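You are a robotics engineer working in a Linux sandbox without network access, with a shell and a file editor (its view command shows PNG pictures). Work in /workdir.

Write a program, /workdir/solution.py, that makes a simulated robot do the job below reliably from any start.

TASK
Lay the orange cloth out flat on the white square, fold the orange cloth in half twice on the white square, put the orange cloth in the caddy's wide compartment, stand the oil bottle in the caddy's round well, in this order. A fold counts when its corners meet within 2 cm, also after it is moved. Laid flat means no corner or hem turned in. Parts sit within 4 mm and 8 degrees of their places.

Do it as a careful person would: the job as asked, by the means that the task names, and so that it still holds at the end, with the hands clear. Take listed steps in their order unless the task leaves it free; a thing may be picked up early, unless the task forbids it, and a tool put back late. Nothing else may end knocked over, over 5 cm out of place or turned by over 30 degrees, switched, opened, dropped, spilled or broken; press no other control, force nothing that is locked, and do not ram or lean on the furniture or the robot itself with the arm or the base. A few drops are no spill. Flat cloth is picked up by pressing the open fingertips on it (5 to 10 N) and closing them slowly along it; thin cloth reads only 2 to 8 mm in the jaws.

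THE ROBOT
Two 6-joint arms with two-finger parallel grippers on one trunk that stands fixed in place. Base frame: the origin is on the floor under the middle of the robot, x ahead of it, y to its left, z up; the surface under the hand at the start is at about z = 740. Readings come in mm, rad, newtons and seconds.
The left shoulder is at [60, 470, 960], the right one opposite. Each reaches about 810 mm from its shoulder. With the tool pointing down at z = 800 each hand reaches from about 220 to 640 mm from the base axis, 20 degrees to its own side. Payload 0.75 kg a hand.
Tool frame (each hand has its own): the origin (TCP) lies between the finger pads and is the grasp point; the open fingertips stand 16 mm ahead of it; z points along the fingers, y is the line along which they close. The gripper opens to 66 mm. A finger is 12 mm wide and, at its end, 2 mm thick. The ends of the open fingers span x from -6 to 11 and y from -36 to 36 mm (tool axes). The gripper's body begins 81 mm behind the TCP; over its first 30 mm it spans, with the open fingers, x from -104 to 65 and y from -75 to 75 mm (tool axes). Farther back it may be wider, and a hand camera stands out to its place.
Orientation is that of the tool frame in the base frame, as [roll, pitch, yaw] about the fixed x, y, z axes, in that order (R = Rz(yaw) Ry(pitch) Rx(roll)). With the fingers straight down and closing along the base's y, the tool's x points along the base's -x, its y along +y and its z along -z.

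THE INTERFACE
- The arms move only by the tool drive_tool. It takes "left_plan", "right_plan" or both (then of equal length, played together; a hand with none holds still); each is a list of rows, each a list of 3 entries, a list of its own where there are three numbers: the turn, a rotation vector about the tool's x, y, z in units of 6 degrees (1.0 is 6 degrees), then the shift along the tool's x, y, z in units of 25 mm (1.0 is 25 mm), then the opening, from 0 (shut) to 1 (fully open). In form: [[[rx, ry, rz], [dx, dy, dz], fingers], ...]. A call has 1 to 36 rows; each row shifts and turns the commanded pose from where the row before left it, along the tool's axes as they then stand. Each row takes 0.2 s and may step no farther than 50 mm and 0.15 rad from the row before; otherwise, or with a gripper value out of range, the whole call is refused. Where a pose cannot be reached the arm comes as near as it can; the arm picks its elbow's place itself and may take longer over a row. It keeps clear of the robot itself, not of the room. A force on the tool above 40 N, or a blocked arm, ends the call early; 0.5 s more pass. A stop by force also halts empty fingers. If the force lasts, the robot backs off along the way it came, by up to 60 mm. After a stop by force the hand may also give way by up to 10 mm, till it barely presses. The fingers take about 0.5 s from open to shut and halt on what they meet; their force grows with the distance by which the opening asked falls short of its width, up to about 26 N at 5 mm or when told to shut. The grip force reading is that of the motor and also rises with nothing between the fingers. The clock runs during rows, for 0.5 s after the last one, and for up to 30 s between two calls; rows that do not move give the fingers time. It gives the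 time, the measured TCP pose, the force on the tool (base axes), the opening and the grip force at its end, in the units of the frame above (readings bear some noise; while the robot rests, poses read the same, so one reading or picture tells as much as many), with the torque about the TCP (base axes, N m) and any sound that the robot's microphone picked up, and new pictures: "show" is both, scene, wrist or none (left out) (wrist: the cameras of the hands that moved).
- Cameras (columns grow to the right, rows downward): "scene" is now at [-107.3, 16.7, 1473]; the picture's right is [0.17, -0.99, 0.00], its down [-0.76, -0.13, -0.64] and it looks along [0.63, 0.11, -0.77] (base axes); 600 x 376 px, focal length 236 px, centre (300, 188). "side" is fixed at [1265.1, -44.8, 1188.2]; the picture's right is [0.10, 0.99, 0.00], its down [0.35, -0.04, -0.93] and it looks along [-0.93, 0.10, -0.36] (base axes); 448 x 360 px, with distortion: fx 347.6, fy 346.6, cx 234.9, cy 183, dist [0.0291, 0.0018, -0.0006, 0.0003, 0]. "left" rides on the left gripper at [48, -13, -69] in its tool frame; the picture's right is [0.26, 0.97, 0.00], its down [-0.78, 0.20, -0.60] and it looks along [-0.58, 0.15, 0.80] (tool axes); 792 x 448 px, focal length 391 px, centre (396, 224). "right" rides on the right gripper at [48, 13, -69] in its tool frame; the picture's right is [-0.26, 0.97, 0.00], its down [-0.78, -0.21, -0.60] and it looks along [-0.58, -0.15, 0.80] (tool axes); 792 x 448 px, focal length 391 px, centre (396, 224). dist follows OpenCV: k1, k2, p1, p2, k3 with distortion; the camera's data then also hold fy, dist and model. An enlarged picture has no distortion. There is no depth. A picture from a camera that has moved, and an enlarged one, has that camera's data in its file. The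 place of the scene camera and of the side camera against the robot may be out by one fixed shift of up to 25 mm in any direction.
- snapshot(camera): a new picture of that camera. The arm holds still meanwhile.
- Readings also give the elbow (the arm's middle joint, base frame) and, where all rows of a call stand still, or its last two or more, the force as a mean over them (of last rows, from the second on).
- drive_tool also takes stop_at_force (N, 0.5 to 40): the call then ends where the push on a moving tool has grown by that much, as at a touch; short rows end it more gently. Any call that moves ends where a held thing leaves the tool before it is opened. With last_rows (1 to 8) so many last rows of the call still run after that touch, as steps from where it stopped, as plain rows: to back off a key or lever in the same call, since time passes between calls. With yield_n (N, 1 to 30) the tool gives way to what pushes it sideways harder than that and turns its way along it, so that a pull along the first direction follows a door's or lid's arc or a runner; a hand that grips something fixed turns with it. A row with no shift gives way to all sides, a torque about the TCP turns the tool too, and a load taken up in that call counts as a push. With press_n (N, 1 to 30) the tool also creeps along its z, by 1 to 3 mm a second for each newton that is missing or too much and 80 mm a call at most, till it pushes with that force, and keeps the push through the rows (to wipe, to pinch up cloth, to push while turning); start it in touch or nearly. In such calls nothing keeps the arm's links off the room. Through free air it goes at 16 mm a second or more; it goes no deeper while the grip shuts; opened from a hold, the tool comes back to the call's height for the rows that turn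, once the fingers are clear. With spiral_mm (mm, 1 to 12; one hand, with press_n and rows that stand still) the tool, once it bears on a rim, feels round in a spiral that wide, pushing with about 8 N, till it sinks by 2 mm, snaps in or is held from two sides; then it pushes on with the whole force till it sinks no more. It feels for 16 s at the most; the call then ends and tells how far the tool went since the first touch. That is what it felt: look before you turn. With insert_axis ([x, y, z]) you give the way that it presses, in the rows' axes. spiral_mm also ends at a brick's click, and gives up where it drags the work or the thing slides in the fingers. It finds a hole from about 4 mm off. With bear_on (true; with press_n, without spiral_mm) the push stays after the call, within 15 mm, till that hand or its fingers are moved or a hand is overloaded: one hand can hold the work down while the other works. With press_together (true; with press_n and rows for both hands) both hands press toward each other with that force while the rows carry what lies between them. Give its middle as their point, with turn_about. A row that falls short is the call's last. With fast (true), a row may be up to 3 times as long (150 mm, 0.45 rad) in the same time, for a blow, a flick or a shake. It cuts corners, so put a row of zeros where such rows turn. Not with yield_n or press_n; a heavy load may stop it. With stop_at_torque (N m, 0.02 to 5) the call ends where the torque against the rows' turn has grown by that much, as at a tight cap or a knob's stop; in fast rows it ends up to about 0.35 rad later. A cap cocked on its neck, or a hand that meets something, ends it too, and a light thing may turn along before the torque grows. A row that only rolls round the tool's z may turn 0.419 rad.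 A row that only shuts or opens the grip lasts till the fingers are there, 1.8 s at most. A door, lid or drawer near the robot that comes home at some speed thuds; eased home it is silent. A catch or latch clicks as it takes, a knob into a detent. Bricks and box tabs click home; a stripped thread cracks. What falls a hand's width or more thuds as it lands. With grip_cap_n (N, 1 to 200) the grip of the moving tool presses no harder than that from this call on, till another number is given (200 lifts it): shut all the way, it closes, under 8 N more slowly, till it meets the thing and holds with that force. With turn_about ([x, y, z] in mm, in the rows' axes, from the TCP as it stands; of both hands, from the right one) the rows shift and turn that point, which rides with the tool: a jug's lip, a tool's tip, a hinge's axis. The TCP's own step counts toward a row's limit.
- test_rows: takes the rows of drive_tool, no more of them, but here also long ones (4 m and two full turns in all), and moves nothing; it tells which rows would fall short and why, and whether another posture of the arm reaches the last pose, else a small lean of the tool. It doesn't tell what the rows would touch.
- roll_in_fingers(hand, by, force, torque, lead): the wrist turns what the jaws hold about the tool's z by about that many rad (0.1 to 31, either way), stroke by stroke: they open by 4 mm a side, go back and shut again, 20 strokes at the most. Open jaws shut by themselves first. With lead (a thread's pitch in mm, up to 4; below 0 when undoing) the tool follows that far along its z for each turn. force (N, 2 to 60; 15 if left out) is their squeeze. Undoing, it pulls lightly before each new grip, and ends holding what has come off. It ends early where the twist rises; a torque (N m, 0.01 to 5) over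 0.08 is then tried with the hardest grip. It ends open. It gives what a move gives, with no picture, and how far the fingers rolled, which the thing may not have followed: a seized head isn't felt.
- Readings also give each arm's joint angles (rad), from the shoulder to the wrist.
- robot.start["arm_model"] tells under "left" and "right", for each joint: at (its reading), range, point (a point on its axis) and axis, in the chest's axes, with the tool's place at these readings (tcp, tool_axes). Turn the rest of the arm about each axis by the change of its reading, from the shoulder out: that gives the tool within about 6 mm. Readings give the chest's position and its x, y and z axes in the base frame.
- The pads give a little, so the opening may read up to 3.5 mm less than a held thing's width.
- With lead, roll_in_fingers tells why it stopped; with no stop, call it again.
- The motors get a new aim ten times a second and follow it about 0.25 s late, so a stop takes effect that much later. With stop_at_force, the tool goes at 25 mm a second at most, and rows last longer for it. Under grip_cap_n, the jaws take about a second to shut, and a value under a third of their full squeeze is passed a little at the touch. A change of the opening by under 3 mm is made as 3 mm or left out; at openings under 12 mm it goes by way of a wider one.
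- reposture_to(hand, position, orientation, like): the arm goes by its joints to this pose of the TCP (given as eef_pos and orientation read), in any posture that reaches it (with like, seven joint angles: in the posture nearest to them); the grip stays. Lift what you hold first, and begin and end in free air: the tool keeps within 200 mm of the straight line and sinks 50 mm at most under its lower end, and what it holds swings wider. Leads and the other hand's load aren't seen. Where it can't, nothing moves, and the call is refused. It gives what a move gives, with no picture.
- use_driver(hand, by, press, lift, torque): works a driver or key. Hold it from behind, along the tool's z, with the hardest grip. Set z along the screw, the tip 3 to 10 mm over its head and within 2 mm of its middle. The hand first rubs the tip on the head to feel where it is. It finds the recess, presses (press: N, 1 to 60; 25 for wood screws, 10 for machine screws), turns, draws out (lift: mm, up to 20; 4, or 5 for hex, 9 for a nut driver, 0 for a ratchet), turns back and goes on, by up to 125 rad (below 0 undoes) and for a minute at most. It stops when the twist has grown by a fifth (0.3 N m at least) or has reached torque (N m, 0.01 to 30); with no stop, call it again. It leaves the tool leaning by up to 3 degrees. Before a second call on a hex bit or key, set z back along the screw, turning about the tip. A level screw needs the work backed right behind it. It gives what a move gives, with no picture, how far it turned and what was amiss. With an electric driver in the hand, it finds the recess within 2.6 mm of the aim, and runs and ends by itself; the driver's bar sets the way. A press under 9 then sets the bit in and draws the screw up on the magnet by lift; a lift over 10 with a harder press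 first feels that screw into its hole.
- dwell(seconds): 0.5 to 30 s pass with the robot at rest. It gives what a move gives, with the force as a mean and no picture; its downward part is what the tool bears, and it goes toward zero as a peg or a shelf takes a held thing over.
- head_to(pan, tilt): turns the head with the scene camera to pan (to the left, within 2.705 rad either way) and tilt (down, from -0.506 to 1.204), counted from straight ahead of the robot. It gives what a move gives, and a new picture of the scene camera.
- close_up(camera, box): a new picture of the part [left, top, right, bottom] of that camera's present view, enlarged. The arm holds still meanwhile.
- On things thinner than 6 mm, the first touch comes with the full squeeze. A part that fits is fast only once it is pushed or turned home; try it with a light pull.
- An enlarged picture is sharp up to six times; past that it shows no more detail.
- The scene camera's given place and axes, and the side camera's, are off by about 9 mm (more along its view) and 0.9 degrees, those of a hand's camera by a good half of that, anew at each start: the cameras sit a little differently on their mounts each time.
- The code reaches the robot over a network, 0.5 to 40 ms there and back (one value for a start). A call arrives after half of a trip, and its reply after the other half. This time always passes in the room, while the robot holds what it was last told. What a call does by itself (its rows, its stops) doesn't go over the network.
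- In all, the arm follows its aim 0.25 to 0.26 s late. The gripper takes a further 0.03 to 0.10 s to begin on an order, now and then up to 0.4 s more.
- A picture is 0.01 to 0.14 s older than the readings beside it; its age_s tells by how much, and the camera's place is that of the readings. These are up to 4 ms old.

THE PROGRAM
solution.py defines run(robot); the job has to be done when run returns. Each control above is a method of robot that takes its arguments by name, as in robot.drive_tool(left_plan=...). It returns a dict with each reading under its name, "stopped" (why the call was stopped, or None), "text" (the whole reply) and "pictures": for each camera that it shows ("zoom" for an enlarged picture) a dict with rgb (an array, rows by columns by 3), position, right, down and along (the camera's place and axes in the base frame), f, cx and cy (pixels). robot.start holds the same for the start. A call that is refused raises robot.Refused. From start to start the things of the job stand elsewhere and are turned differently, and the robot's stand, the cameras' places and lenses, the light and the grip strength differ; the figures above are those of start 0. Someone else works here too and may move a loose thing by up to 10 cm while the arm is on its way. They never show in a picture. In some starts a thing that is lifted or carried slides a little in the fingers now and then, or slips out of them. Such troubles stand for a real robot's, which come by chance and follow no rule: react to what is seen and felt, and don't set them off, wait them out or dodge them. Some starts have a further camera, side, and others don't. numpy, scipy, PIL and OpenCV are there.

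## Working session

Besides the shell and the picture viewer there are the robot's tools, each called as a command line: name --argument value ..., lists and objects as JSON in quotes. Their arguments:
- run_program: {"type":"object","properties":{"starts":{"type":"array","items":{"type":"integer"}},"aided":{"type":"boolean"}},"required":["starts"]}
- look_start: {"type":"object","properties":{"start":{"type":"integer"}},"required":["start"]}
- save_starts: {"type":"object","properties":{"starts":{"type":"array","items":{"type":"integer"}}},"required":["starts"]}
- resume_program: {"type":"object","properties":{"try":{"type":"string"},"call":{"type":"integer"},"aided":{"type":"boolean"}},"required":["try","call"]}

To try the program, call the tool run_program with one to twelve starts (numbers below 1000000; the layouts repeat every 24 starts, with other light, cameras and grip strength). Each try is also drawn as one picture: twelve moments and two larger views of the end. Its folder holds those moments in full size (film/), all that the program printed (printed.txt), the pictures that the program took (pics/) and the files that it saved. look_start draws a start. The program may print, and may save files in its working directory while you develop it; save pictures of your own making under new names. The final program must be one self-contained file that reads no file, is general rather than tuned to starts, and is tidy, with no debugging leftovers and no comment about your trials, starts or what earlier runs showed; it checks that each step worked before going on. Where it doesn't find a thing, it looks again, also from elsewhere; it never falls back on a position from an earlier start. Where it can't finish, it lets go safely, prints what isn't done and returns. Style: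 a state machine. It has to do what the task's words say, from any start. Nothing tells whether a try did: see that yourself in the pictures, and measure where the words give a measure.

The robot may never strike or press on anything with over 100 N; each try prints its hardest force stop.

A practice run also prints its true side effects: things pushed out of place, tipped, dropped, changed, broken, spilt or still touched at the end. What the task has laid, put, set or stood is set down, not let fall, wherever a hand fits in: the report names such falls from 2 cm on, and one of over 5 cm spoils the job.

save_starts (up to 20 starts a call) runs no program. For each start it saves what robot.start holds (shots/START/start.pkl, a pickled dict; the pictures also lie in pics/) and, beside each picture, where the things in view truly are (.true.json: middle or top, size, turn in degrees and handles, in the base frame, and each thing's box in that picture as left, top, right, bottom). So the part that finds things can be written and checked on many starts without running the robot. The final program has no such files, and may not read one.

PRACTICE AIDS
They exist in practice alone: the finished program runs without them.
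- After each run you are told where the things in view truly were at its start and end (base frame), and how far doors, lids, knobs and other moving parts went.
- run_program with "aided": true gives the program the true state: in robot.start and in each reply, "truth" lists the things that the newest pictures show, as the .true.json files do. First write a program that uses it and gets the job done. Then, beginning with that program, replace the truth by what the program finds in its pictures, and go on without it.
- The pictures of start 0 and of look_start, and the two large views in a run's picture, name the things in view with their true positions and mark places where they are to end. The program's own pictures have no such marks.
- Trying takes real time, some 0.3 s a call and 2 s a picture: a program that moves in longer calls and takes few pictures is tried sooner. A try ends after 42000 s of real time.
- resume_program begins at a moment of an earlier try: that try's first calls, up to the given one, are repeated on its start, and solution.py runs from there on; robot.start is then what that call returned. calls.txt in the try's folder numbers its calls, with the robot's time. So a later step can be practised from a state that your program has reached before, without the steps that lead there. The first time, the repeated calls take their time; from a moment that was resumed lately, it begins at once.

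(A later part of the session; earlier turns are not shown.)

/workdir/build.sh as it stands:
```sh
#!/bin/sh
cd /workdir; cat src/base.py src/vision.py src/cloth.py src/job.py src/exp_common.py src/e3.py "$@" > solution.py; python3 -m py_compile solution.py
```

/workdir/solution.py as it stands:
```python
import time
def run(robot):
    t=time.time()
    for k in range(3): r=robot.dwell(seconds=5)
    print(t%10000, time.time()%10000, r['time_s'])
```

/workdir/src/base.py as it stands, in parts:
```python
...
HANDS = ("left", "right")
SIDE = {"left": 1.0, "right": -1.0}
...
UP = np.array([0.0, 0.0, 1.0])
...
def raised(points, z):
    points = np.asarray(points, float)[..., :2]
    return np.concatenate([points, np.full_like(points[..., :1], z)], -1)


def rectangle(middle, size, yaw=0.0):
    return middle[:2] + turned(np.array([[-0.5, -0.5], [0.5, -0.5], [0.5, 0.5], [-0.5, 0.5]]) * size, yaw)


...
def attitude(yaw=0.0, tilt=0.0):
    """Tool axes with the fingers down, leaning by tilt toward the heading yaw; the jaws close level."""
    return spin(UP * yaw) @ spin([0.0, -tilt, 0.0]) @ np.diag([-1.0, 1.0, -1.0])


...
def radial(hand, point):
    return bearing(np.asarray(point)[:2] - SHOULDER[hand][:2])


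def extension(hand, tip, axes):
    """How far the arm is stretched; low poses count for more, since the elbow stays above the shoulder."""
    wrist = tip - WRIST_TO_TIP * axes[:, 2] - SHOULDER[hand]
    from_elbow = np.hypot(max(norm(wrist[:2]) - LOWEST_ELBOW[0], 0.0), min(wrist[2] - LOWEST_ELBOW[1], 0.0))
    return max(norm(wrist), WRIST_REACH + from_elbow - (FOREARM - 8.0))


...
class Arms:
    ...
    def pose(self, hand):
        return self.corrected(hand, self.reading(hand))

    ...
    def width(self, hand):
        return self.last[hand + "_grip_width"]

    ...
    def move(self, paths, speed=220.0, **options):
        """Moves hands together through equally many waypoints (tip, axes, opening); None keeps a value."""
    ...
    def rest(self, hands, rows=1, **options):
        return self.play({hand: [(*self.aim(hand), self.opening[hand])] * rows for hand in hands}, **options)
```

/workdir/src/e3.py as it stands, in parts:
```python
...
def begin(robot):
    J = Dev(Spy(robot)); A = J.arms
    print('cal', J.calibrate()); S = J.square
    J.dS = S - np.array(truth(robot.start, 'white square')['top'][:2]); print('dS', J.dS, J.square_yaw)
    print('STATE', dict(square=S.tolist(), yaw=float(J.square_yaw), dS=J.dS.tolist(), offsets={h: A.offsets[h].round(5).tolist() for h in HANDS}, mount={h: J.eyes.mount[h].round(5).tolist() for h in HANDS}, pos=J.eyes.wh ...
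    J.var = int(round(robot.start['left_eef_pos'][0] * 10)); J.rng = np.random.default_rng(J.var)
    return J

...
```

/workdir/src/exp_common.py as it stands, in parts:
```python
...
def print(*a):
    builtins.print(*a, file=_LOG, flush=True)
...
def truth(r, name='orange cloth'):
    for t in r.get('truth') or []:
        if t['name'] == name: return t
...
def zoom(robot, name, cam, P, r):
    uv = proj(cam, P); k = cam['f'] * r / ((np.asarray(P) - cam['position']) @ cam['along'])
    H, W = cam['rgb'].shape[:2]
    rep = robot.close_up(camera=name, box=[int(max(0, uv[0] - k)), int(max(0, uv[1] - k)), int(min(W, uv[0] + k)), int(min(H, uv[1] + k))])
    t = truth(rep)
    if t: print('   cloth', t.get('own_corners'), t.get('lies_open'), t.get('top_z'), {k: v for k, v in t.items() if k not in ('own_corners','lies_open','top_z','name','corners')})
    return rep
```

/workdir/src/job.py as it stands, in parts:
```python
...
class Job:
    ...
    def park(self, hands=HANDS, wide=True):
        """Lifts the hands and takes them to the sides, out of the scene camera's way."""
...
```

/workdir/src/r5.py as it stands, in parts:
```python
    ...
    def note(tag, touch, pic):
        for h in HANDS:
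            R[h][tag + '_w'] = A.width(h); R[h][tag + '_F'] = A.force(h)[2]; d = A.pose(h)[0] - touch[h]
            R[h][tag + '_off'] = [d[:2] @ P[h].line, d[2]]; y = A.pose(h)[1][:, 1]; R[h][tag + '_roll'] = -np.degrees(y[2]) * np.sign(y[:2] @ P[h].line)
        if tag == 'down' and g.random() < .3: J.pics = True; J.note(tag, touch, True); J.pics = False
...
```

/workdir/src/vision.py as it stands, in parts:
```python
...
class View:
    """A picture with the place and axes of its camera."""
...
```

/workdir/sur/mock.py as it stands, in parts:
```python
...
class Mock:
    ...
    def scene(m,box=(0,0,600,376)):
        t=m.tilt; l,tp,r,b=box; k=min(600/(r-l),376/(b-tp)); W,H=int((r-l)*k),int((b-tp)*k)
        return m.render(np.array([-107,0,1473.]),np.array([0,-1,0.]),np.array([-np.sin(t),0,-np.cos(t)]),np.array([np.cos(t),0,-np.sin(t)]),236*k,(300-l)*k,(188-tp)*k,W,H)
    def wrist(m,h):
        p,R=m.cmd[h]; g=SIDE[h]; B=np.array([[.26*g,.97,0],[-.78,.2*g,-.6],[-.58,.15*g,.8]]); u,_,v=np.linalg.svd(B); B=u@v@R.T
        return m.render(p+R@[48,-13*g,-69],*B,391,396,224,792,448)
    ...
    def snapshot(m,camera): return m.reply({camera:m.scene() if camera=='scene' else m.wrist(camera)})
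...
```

View /workdir/pics/m.png

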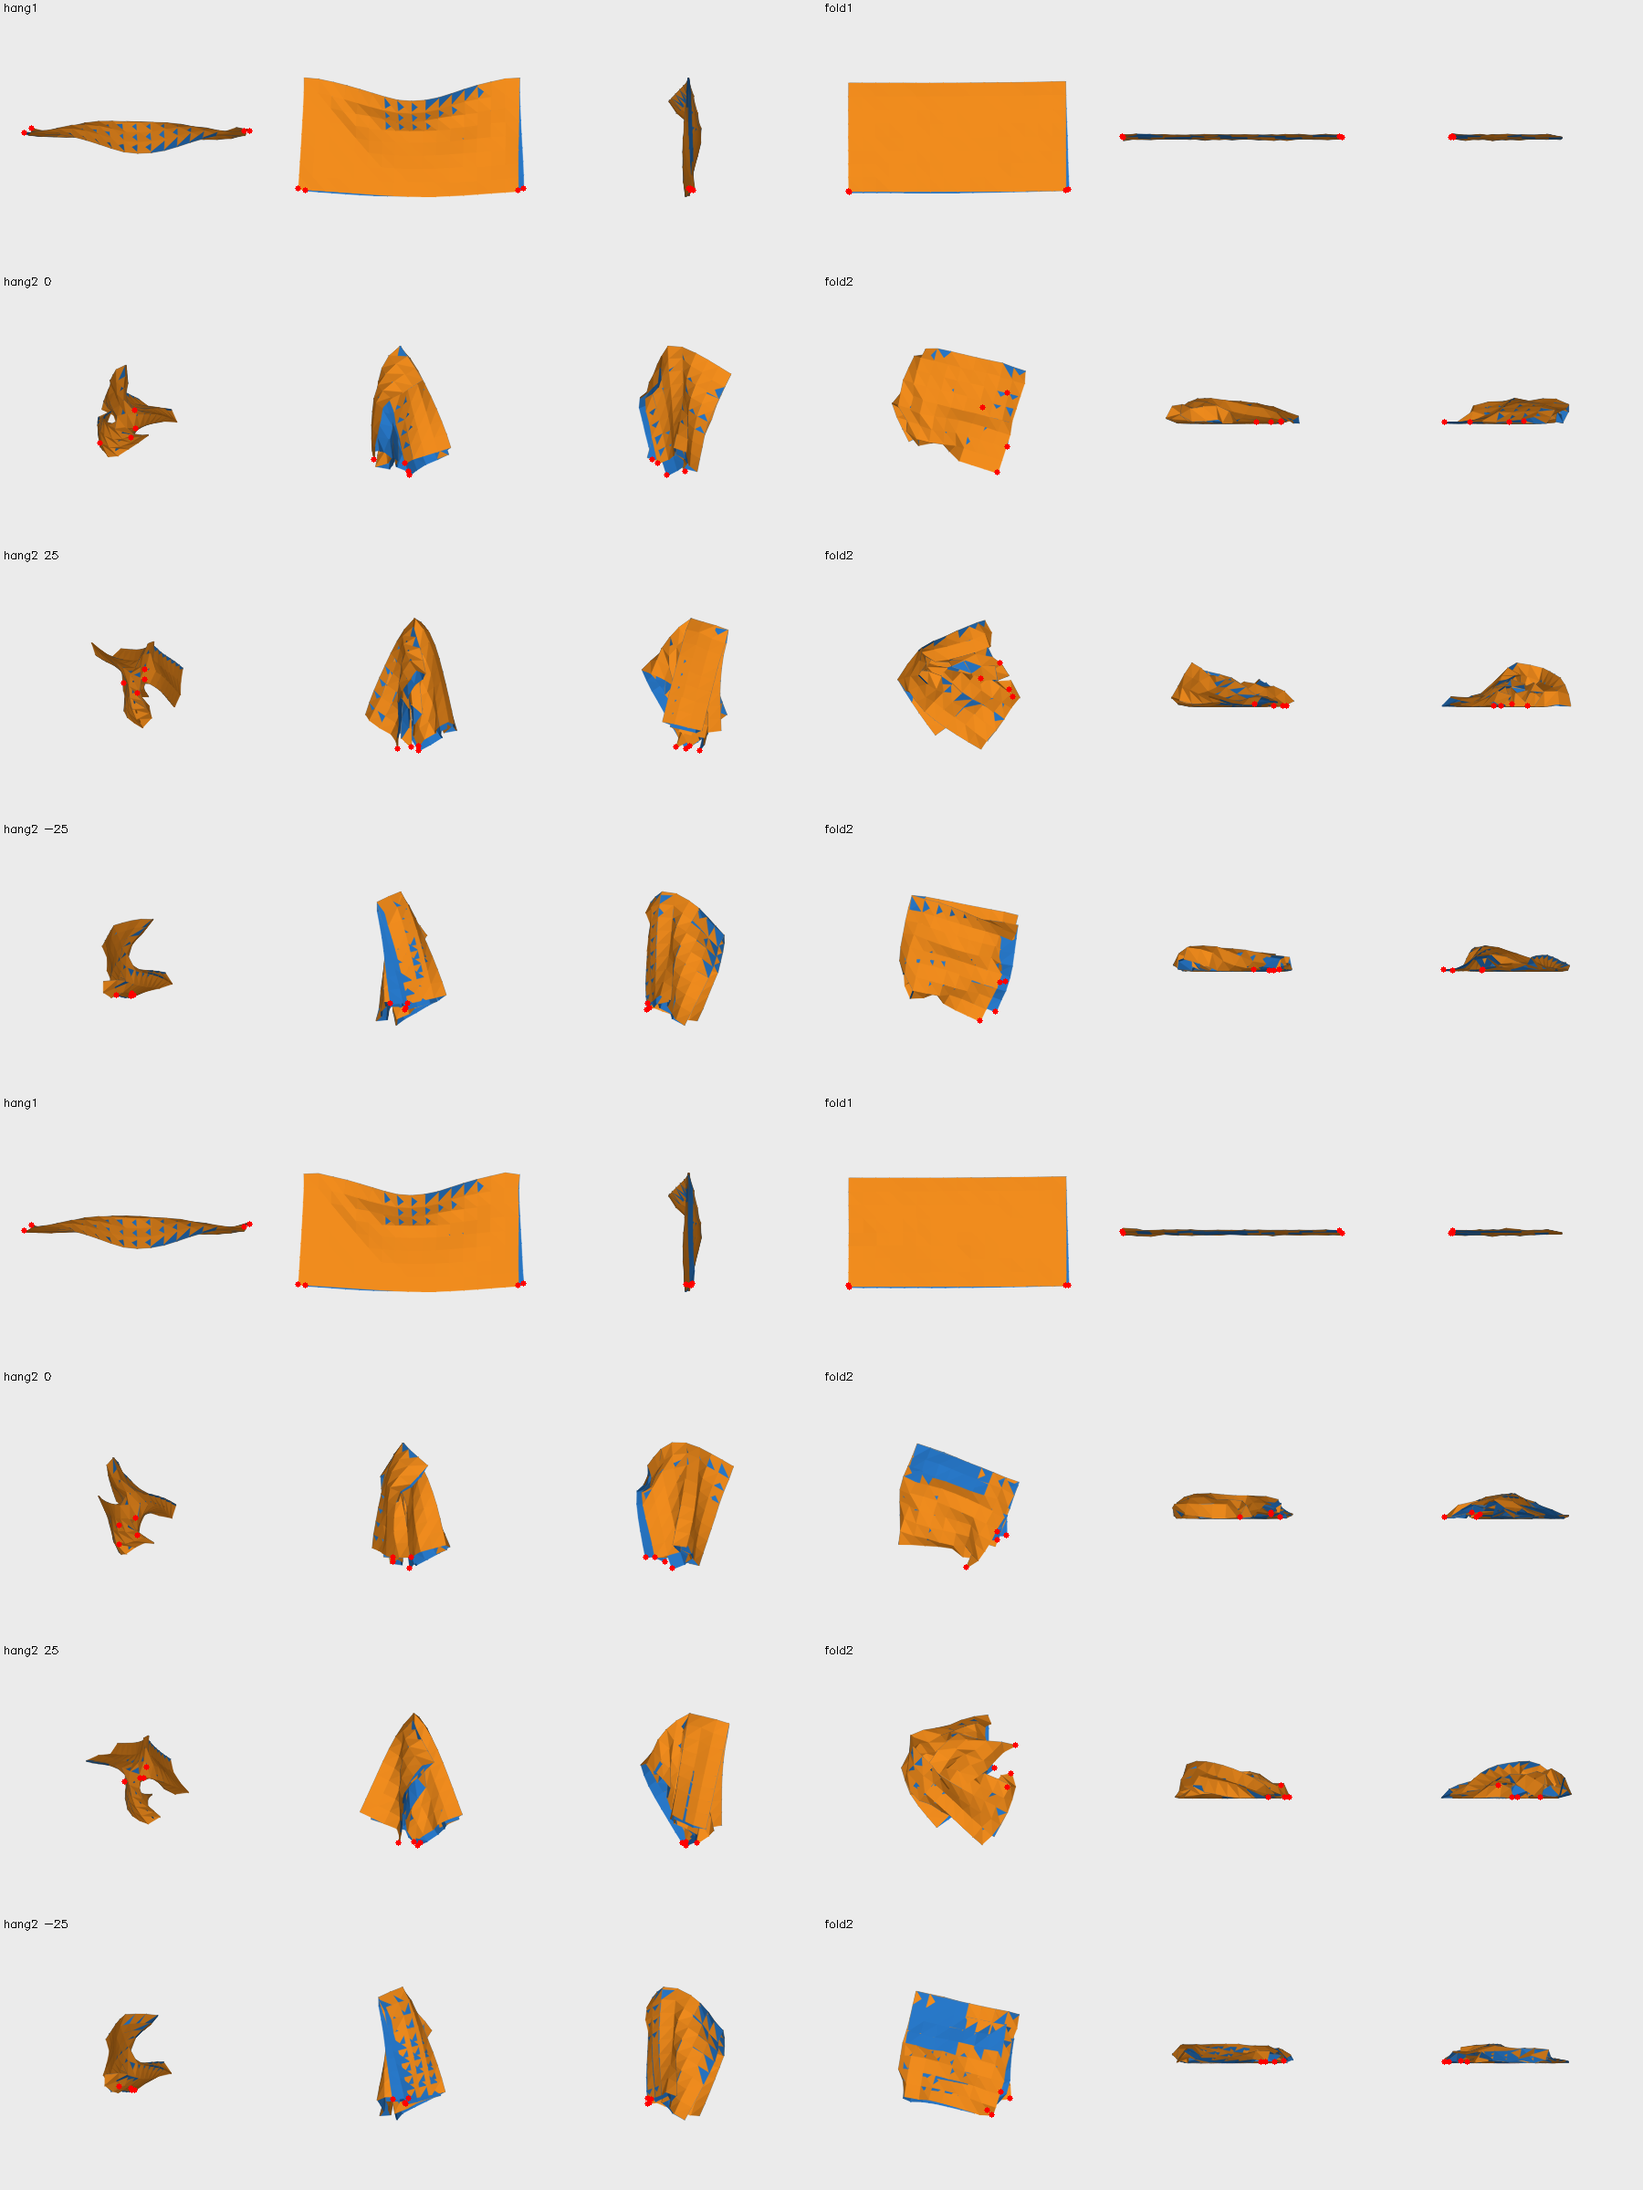

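```bash
cd /workdir; cat > src/r6.py <<'E'

def savev(J, tag, v, **k):
    pickle.dump(dict(rgb=v.rgb.astype(np.uint8), position=v.position, right=v.axes[:, 0], down=v.axes[:, 1], along=v.axes[:, 2], f=v.f, cx=v.centre[0] + .5, cy=v.centre[1] + .5, square=J.square, dS=J.dS, truth=J.robot.seen.get('truth'), hands={h: (*J.arms.pose(h), J.arms.width(h)) for h in HANDS}, **k), open(f'{tag}.pkl', 'wb'))

def run(robot):
    J = begin(robot); A = J.arms; S = J.square
    C = S + [0, 330]; B = np.array(truth(robot.start, 'brown oil bottle')['centre'])[:2] + J.dS
    A.move({'left': [(np.array([330, 60, 1050.]), attitude(-0.6), 66)], 'right': [(np.array([340, -470, 1010.]), attitude())]})
    savev(J, 'c_scene', J.eyes.scene(raised(rectangle(S + [0, 400], (480, 520)), 780)))
    savev(J, 'c_caddy', J.eyes.scene(raised(rectangle(C, (330, 280)), 770)))
    savev(J, 'c_bottle', J.eyes.scene(np.vstack([raised(rectangle(B, 90), 740), raised(rectangle(B, 90), 860)])))
    for tag, P, z, yaw in (('over', C + [-20, 60], 1050, 0), ('well', C + [100, 0], 900, 0), ('bot', B, 930, 0)):
        P = np.array([max(P[0], 300), P[1]])
        A.move({'left': [(raised(P, z), attitude(radial('left', P)), 66)]}); A.rest(['left'], show='wrist')
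        savev(J, 'w_' + tag, J.eyes.wrist('left'))
    J.park()
    g = 1.0 if S[1] > -20 else -1.0; far, near = ('left', 'right') if g > 0 else ('right', 'left')
    y = np.clip(g * 60, S[1] - 40, S[1] + 40); xf = max(S[0] - 50, 490)
    tf = next(t for t in np.arange(0, .8, .01) if extension(far, np.array([xf, y, 745]), attitude(0, t)) < 583)
    for tn, gap in ((0.75, 150), (0.75, 128), (0.6, 128), (0.45, 128)):
        P = {far: (np.array([xf, y, 0]), attitude(0, tf)), near: (np.array([xf - gap, y, 0]), attitude(0, tn))}
        if gap == 150: A.move({h: [(P[h][0] + [0, SIDE[h] * 160, 860], P[h][1], 50)] for h in HANDS})
        ok = A.move({h: [(P[h][0] + 765 * UP, P[h][1], 50)] for h in HANDS}, speed=120)
        print('GEO', tf, tn, gap, ok, [l for l in A.last['text'].split('\n') if 'hand' in l and ':' in l][:3], {h: round(extension(h, P[h][0] + 765 * UP, P[h][1])) for h in HANDS}); J.note('geo')
        savev(J, f'g_{tn}_{gap}', J.eyes.scene(np.vstack([raised(rectangle(np.array([xf - 60, y]), 250), 740), raised(rectangle(np.array([xf - 60, y]), 250), 980)])))
        if 'side' in robot.start['pictures']:
            cam = robot.start['pictures']['side']; r = zoom(robot, 'side', cam, np.array([xf - 60, y, 860]), 200); cv2.imwrite(f'side_{tn}_{gap}.jpg', r['pictures']['zoom']['rgb'][..., ::-1])
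        if not ok: break
    for h in HANDS:
        savev(J, 'w_geo_' + h, View(robot.snapshot(camera=h)['pictures'][h]))
    A.move({h: [(P[h][0] + [0, SIDE[h] * 160, 860],)] for h in HANDS})
E
./build.sh src/r6.py
```

```text
(no output)
```

run_program --starts '[0,2,4,5,8,10,11,12,13,15,17,21]' --aided true

```text
start 0: the program ran to its end; ended at 37 s after 39 calls; force stops 0; side effects: none; picture: runs/011_start0/film.png
truly, at the start (base frame, mm): orange cloth middle [434.0, -340.0, 761.0], its own corners [[487.0, -353.0, 741.0], [456.0, -250.0, 741.0], [454.0, -362.0, 773.0], [384.0, -446.0, 742.0]], 22% lying open; white square top [450.0, 60.0, 740.0], turned -90.0 degrees; caddy's wide compartment top [425.0, 390.0, 746.0], turned -90.0 degrees; brown oil bottle middle [402.0, 564.0, 797.0], turned -81.0 degrees; wooden care caddy middle [450.0, 390.0, 760.0], turned -90.0 degrees
truly, at the end (base frame, mm): orange cloth middle [434.0, -340.0, 761.0], its own corners [[487.0, -353.0, 741.0], [456.0, -250.0, 741.0], [454.0, -362.0, 773.0], [384.0, -446.0, 742.0]], 22% lying open; white square top [450.0, 60.0, 740.0], turned -90.0 degrees; caddy's wide compartment top [425.0, 390.0, 746.0], turned -90.0 degrees; brown oil bottle middle [402.0, 564.0, 797.0], turned -81.0 degrees; wooden care caddy middle [450.0, 390.0, 760.0], turned -90.0 degrees; cutlery insert leaflet middle [681.0, 120.0, 558.0], turned -90.0 degrees

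start 2: the program ran to its end; ended at 37 s after 39 calls; force stops 0; side effects: none; picture: runs/011_start2/film.png
truly, at the start (base frame, mm): orange cloth middle [557.0, -337.0, 762.0], its own corners [[597.0, -345.0, 741.0], [550.0, -238.0, 741.0], [620.0, -320.0, 768.0], [531.0, -443.0, 741.0]], 19% lying open; white square top [550.0, 60.0, 740.0], turned -90.0 degrees; caddy's wide compartment top [525.0, 390.0, 746.0], turned -90.0 degrees; brown oil bottle middle [515.0, 556.0, 797.0], turned -88.0 degrees
truly, at the end (base frame, mm): orange cloth middle [557.0, -337.0, 762.0], its own corners [[597.0, -345.0, 741.0], [550.0, -238.0, 741.0], [620.0, -320.0, 768.0], [531.0, -443.0, 741.0]], 19% lying open; white square top [550.0, 60.0, 740.0], turned -90.0 degrees; caddy's wide compartment top [525.0, 390.0, 746.0], turned -90.0 degrees; brown oil bottle middle [515.0, 556.0, 797.0], turned -88.0 degrees; wooden care caddy middle [550.0, 390.0, 760.0], turned -90.0 degrees

start 4: the program ran to its end; ended at 38 s after 39 calls; force stops 0; side effects: none; picture: runs/011_start4/film.png
truly, at the start (base frame, mm): orange cloth middle [479.0, -332.0, 763.0], its own corners [[532.0, -323.0, 741.0], [464.0, -260.0, 741.0], [529.0, -320.0, 780.0], [444.0, -459.0, 741.0]], 20% lying open; white square top [450.0, 10.0, 740.0], turned -90.0 degrees; caddy's wide compartment top [425.0, 340.0, 746.0], turned -90.0 degrees; brown oil bottle middle [432.0, 479.0, 797.0], turned -87.0 degrees; wooden care caddy middle [450.0, 340.0, 760.0], turned -90.0 degrees
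truly, at the end (base frame, mm): orange cloth middle [479.0, -332.0, 763.0], its own corners [[532.0, -323.0, 741.0], [464.0, -260.0, 741.0], [529.0, -320.0, 780.0], [444.0, -459.0, 741.0]], 20% lying open; white square top [450.0, 10.0, 740.0], turned -90.0 degrees; caddy's wide compartment top [425.0, 340.0, 746.0], turned -90.0 degrees; brown oil bottle middle [432.0, 479.0, 797.0], turned -87.0 degrees; wooden care caddy middle [450.0, 340.0, 760.0], turned -90.0 degrees

start 5: the program ran to its end; ended at 39 s after 39 calls; force stops 0; side effects: none; picture: runs/011_start5/film.png
truly, at the start (base frame, mm): orange cloth middle [519.0, -290.0, 761.0], its own corners [[554.0, -300.0, 741.0], [524.0, -194.0, 744.0], [572.0, -290.0, 769.0], [472.0, -413.0, 741.0]], 21% lying open; white square top [500.0, 110.0, 740.0], turned -90.0 degrees; caddy's wide compartment top [475.0, 440.0, 746.0], turned -90.0 degrees; brown oil bottle middle [514.0, 602.0, 797.0], turned -68.0 degrees; wooden care caddy middle [500.0, 440.0, 760.0], turned -90.0 degrees
truly, at the end (base frame, mm): orange cloth middle [519.0, -290.0, 761.0], its own corners [[554.0, -300.0, 741.0], [524.0, -194.0, 744.0], [572.0, -290.0, 769.0], [472.0, -413.0, 741.0]], 21% lying open; white square top [500.0, 110.0, 740.0], turned -90.0 degrees; caddy's wide compartment top [475.0, 440.0, 746.0], turned -90.0 degrees; brown oil bottle middle [514.0, 602.0, 797.0], turned -68.0 degrees; wooden care caddy middle [500.0, 440.0, 760.0], turned -90.0 degrees; cutlery insert leaflet middle [731.0, 170.0, 558.0], turned -90.0 degrees

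start 8: the program ran to its end; ended at 38 s after 39 calls; force stops 0; side effects: none; picture: runs/011_start8/film.png
truly, at the start (base frame, mm): orange cloth middle [425.0, -413.0, 761.0], its own corners [[472.0, -408.0, 741.0], [423.0, -323.0, 741.0], [482.0, -367.0, 764.0], [349.0, -492.0, 742.0]], 20% lying open; white square top [400.0, 10.0, 740.0], turned -90.0 degrees; caddy's wide compartment top [375.0, 340.0, 746.0], turned -90.0 degrees; brown oil bottle middle [348.0, 506.0, 797.0], turned -120.0 degrees; wooden care caddy middle [400.0, 340.0, 760.0], turned -90.0 degrees
truly, at the end (base frame, mm): orange cloth middle [425.0, -413.0, 761.0], its own corners [[472.0, -408.0, 741.0], [423.0, -323.0, 741.0], [482.0, -367.0, 764.0], [349.0, -492.0, 742.0]], 20% lying open; white square top [400.0, 10.0, 740.0], turned -90.0 degrees; caddy's wide compartment top [375.0, 340.0, 746.0], turned -90.0 degrees; brown oil bottle middle [348.0, 506.0, 797.0], turned -120.0 degrees; wooden care caddy middle [400.0, 340.0, 760.0], turned -90.0 degrees

start 10: the program ran to its end; ended at 34 s after 30 calls; force stops 0; side effects: none; picture: runs/011_start10/film.png
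truly, at the start (base frame, mm): orange cloth middle [535.0, -362.0, 762.0], its own corners [[576.0, -358.0, 741.0], [517.0, -273.0, 741.0], [608.0, -326.0, 783.0], [471.0, -487.0, 741.0]], 22% lying open; white square top [600.0, 10.0, 740.0], turned -90.0 degrees; caddy's wide compartment top [575.0, 340.0, 746.0], turned -90.0 degrees; brown oil bottle middle [597.0, 520.0, 797.0], turned -93.0 degrees
truly, at the end (base frame, mm): orange cloth middle [535.0, -362.0, 762.0], its own corners [[576.0, -358.0, 741.0], [517.0, -273.0, 741.0], [608.0, -326.0, 783.0], [471.0, -487.0, 741.0]], 22% lying open; white square top [600.0, 10.0, 740.0], turned -90.0 degrees; caddy's wide compartment top [575.0, 340.0, 746.0], turned -90.0 degrees; brown oil bottle middle [597.0, 520.0, 797.0], turned -93.0 degrees; wooden care caddy middle [600.0, 340.0, 760.0], turned -90.0 degrees

start 11: the program ran to its end; ended at 36 s after 39 calls; force stops 0; side effects: none; picture: runs/011_start11/film.png
truly, at the start (base frame, mm): orange cloth middle [500.0, -407.0, 759.0], its own corners [[553.0, -402.0, 741.0], [499.0, -300.0, 741.0], [449.0, -411.0, 776.0], [479.0, -518.0, 741.0]], 26% lying open; white square top [500.0, -90.0, 740.0], turned -90.0 degrees; caddy's wide compartment top [475.0, 240.0, 746.0], turned -90.0 degrees; brown oil bottle middle [464.0, 423.0, 797.0], turned -123.0 degrees
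truly, at the end (base frame, mm): orange cloth middle [500.0, -407.0, 759.0], its own corners [[553.0, -402.0, 741.0], [499.0, -300.0, 741.0], [449.0, -411.0, 776.0], [479.0, -518.0, 741.0]], 26% lying open; white square top [500.0, -90.0, 740.0], turned -90.0 degrees; caddy's wide compartment top [475.0, 240.0, 746.0], turned -90.0 degrees; brown oil bottle middle [464.0, 423.0, 797.0], turned -123.0 degrees; wooden care caddy middle [500.0, 240.0, 760.0], turned -90.0 degrees

start 12: the program ran to its end; ended at 35 s after 30 calls; force stops 0; side effects: none; picture: runs/011_start12/film.png
truly, at the start (base frame, mm): orange cloth middle [587.0, -316.0, 760.0], its own corners [[631.0, -327.0, 741.0], [594.0, -217.0, 741.0], [642.0, -306.0, 763.0], [489.0, -402.0, 741.0]], 22% lying open; white square top [600.0, 10.0, 740.0], turned -90.0 degrees; caddy's wide compartment top [575.0, 340.0, 746.0], turned -90.0 degrees; brown oil bottle middle [567.0, 528.0, 797.0], turned -84.0 degrees
truly, at the end (base frame, mm): orange cloth middle [587.0, -316.0, 760.0], its own corners [[631.0, -327.0, 741.0], [594.0, -217.0, 741.0], [642.0, -306.0, 763.0], [489.0, -402.0, 741.0]], 22% lying open; white square top [600.0, 10.0, 740.0], turned -90.0 degrees; caddy's wide compartment top [575.0, 340.0, 746.0], turned -90.0 degrees; brown oil bottle middle [567.0, 528.0, 797.0], turned -84.0 degrees; wooden care caddy middle [600.0, 340.0, 760.0], turned -90.0 degrees

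start 13: the program ran to its end; ended at 37 s after 39 calls; force stops 0; side effects: none; picture: runs/011_start13/film.png
truly, at the start (base frame, mm): orange cloth middle [493.0, -355.0, 760.0], its own corners [[526.0, -351.0, 741.0], [468.0, -251.0, 741.0], [531.0, -281.0, 757.0], [457.0, -427.0, 773.0]], 24% lying open; white square top [550.0, 10.0, 740.0], turned -90.0 degrees; caddy's wide compartment top [525.0, 340.0, 746.0], turned -90.0 degrees; brown oil bottle middle [532.0, 502.0, 797.0], turned -74.0 degrees; wooden care caddy middle [550.0, 340.0, 760.0], turned -90.0 degrees
truly, at the end (base frame, mm): orange cloth middle [493.0, -355.0, 760.0], its own corners [[526.0, -351.0, 741.0], [468.0, -251.0, 741.0], [531.0, -281.0, 757.0], [457.0, -427.0, 773.0]], 24% lying open; white square top [550.0, 10.0, 740.0], turned -90.0 degrees; caddy's wide compartment top [525.0, 340.0, 746.0], turned -90.0 degrees; brown oil bottle middle [532.0, 502.0, 797.0], turned -74.0 degrees; wooden care caddy middle [550.0, 340.0, 760.0], turned -90.0 degrees

start 15: the program ran to its end; ended at 37 s after 39 calls; force stops 0; side effects: none; picture: runs/011_start15/film.png
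truly, at the start (base frame, mm): orange cloth middle [441.0, -340.0, 759.0], its own corners [[483.0, -342.0, 741.0], [428.0, -242.0, 741.0], [504.0, -328.0, 779.0], [363.0, -446.0, 741.0]], 21% lying open; white square top [400.0, 10.0, 740.0], turned -90.0 degrees; caddy's wide compartment top [375.0, 340.0, 746.0], turned -90.0 degrees; brown oil bottle middle [386.0, 507.0, 797.0], turned -117.0 degrees; wooden care caddy middle [400.0, 340.0, 760.0], turned -90.0 degrees
truly, at the end (base frame, mm): orange cloth middle [441.0, -340.0, 759.0], its own corners [[483.0, -342.0, 741.0], [428.0, -242.0, 741.0], [504.0, -328.0, 779.0], [363.0, -446.0, 741.0]], 21% lying open; white square top [400.0, 10.0, 740.0], turned -90.0 degrees; caddy's wide compartment top [375.0, 340.0, 746.0], turned -90.0 degrees; brown oil bottle middle [386.0, 507.0, 797.0], turned -117.0 degrees; wooden care caddy middle [400.0, 340.0, 760.0], turned -90.0 degrees

start 17: the program ran to its end; ended at 39 s after 39 calls; force stops 0; side effects: none; picture: runs/011_start17/film.png
truly, at the start (base frame, mm): orange cloth middle [538.0, -324.0, 764.0], its own corners [[587.0, -335.0, 741.0], [550.0, -237.0, 742.0], [578.0, -316.0, 785.0], [541.0, -432.0, 741.0]], 20% lying open; white square top [500.0, 10.0, 740.0], turned -90.0 degrees; caddy's wide compartment top [475.0, 340.0, 746.0], turned -90.0 degrees; brown oil bottle middle [453.0, 524.0, 797.0], turned -104.0 degrees
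truly, at the end (base frame, mm): orange cloth middle [538.0, -324.0, 764.0], its own corners [[587.0, -335.0, 741.0], [550.0, -237.0, 742.0], [578.0, -316.0, 785.0], [541.0, -432.0, 741.0]], 20% lying open; white square top [500.0, 10.0, 740.0], turned -90.0 degrees; caddy's wide compartment top [475.0, 340.0, 746.0], turned -90.0 degrees; brown oil bottle middle [453.0, 524.0, 797.0], turned -104.0 degrees; wooden care caddy middle [500.0, 340.0, 760.0], turned -90.0 degrees

start 21: the program ran to its end; ended at 36 s after 39 calls; force stops 0; side effects: none; picture: runs/011_start21/film.png
truly, at the start (base frame, mm): orange cloth middle [429.0, -349.0, 761.0], its own corners [[471.0, -359.0, 741.0], [425.0, -254.0, 741.0], [488.0, -318.0, 756.0], [384.0, -457.0, 743.0]], 19% lying open; white square top [400.0, 10.0, 740.0], turned -90.0 degrees; caddy's wide compartment top [375.0, 340.0, 746.0], turned -90.0 degrees; brown oil bottle middle [368.0, 504.0, 797.0], turned -94.0 degrees; wooden care caddy middle [400.0, 340.0, 760.0], turned -90.0 degrees
truly, at the end (base frame, mm): orange cloth middle [429.0, -349.0, 761.0], its own corners [[471.0, -359.0, 741.0], [425.0, -254.0, 741.0], [488.0, -318.0, 756.0], [384.0, -457.0, 743.0]], 19% lying open; white square top [400.0, 10.0, 740.0], turned -90.0 degrees; caddy's wide compartment top [375.0, 340.0, 746.0], turned -90.0 degrees; brown oil bottle middle [368.0, 504.0, 797.0], turned -94.0 degrees; wooden care caddy middle [400.0, 340.0, 760.0], turned -90.0 degrees
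```

```bash
cd /workdir; ls; ls runs | tail -30
```

```text
__pycache__
an1.py
an2.py
an3.py
an4.py
an5.py
an6.py
an7.py
an8.py
build.sh
mont.py
ms.sh
pics
runs
shots
solution.py
src
start0
sur
vz.py
007_start4
007_start5
007_start8
007_start9
008_start0
008_start1
008_start10
008_start11
008_start13
008_start2
008_start3
008_start4
008_start5
008_start6
008_start7
008_start8
009_start10
010_start2
011_start0
011_start10
011_start11
011_start12
011_start13
011_start15
011_start17
011_start2
011_start21
011_start4
011_start5
011_start8
```

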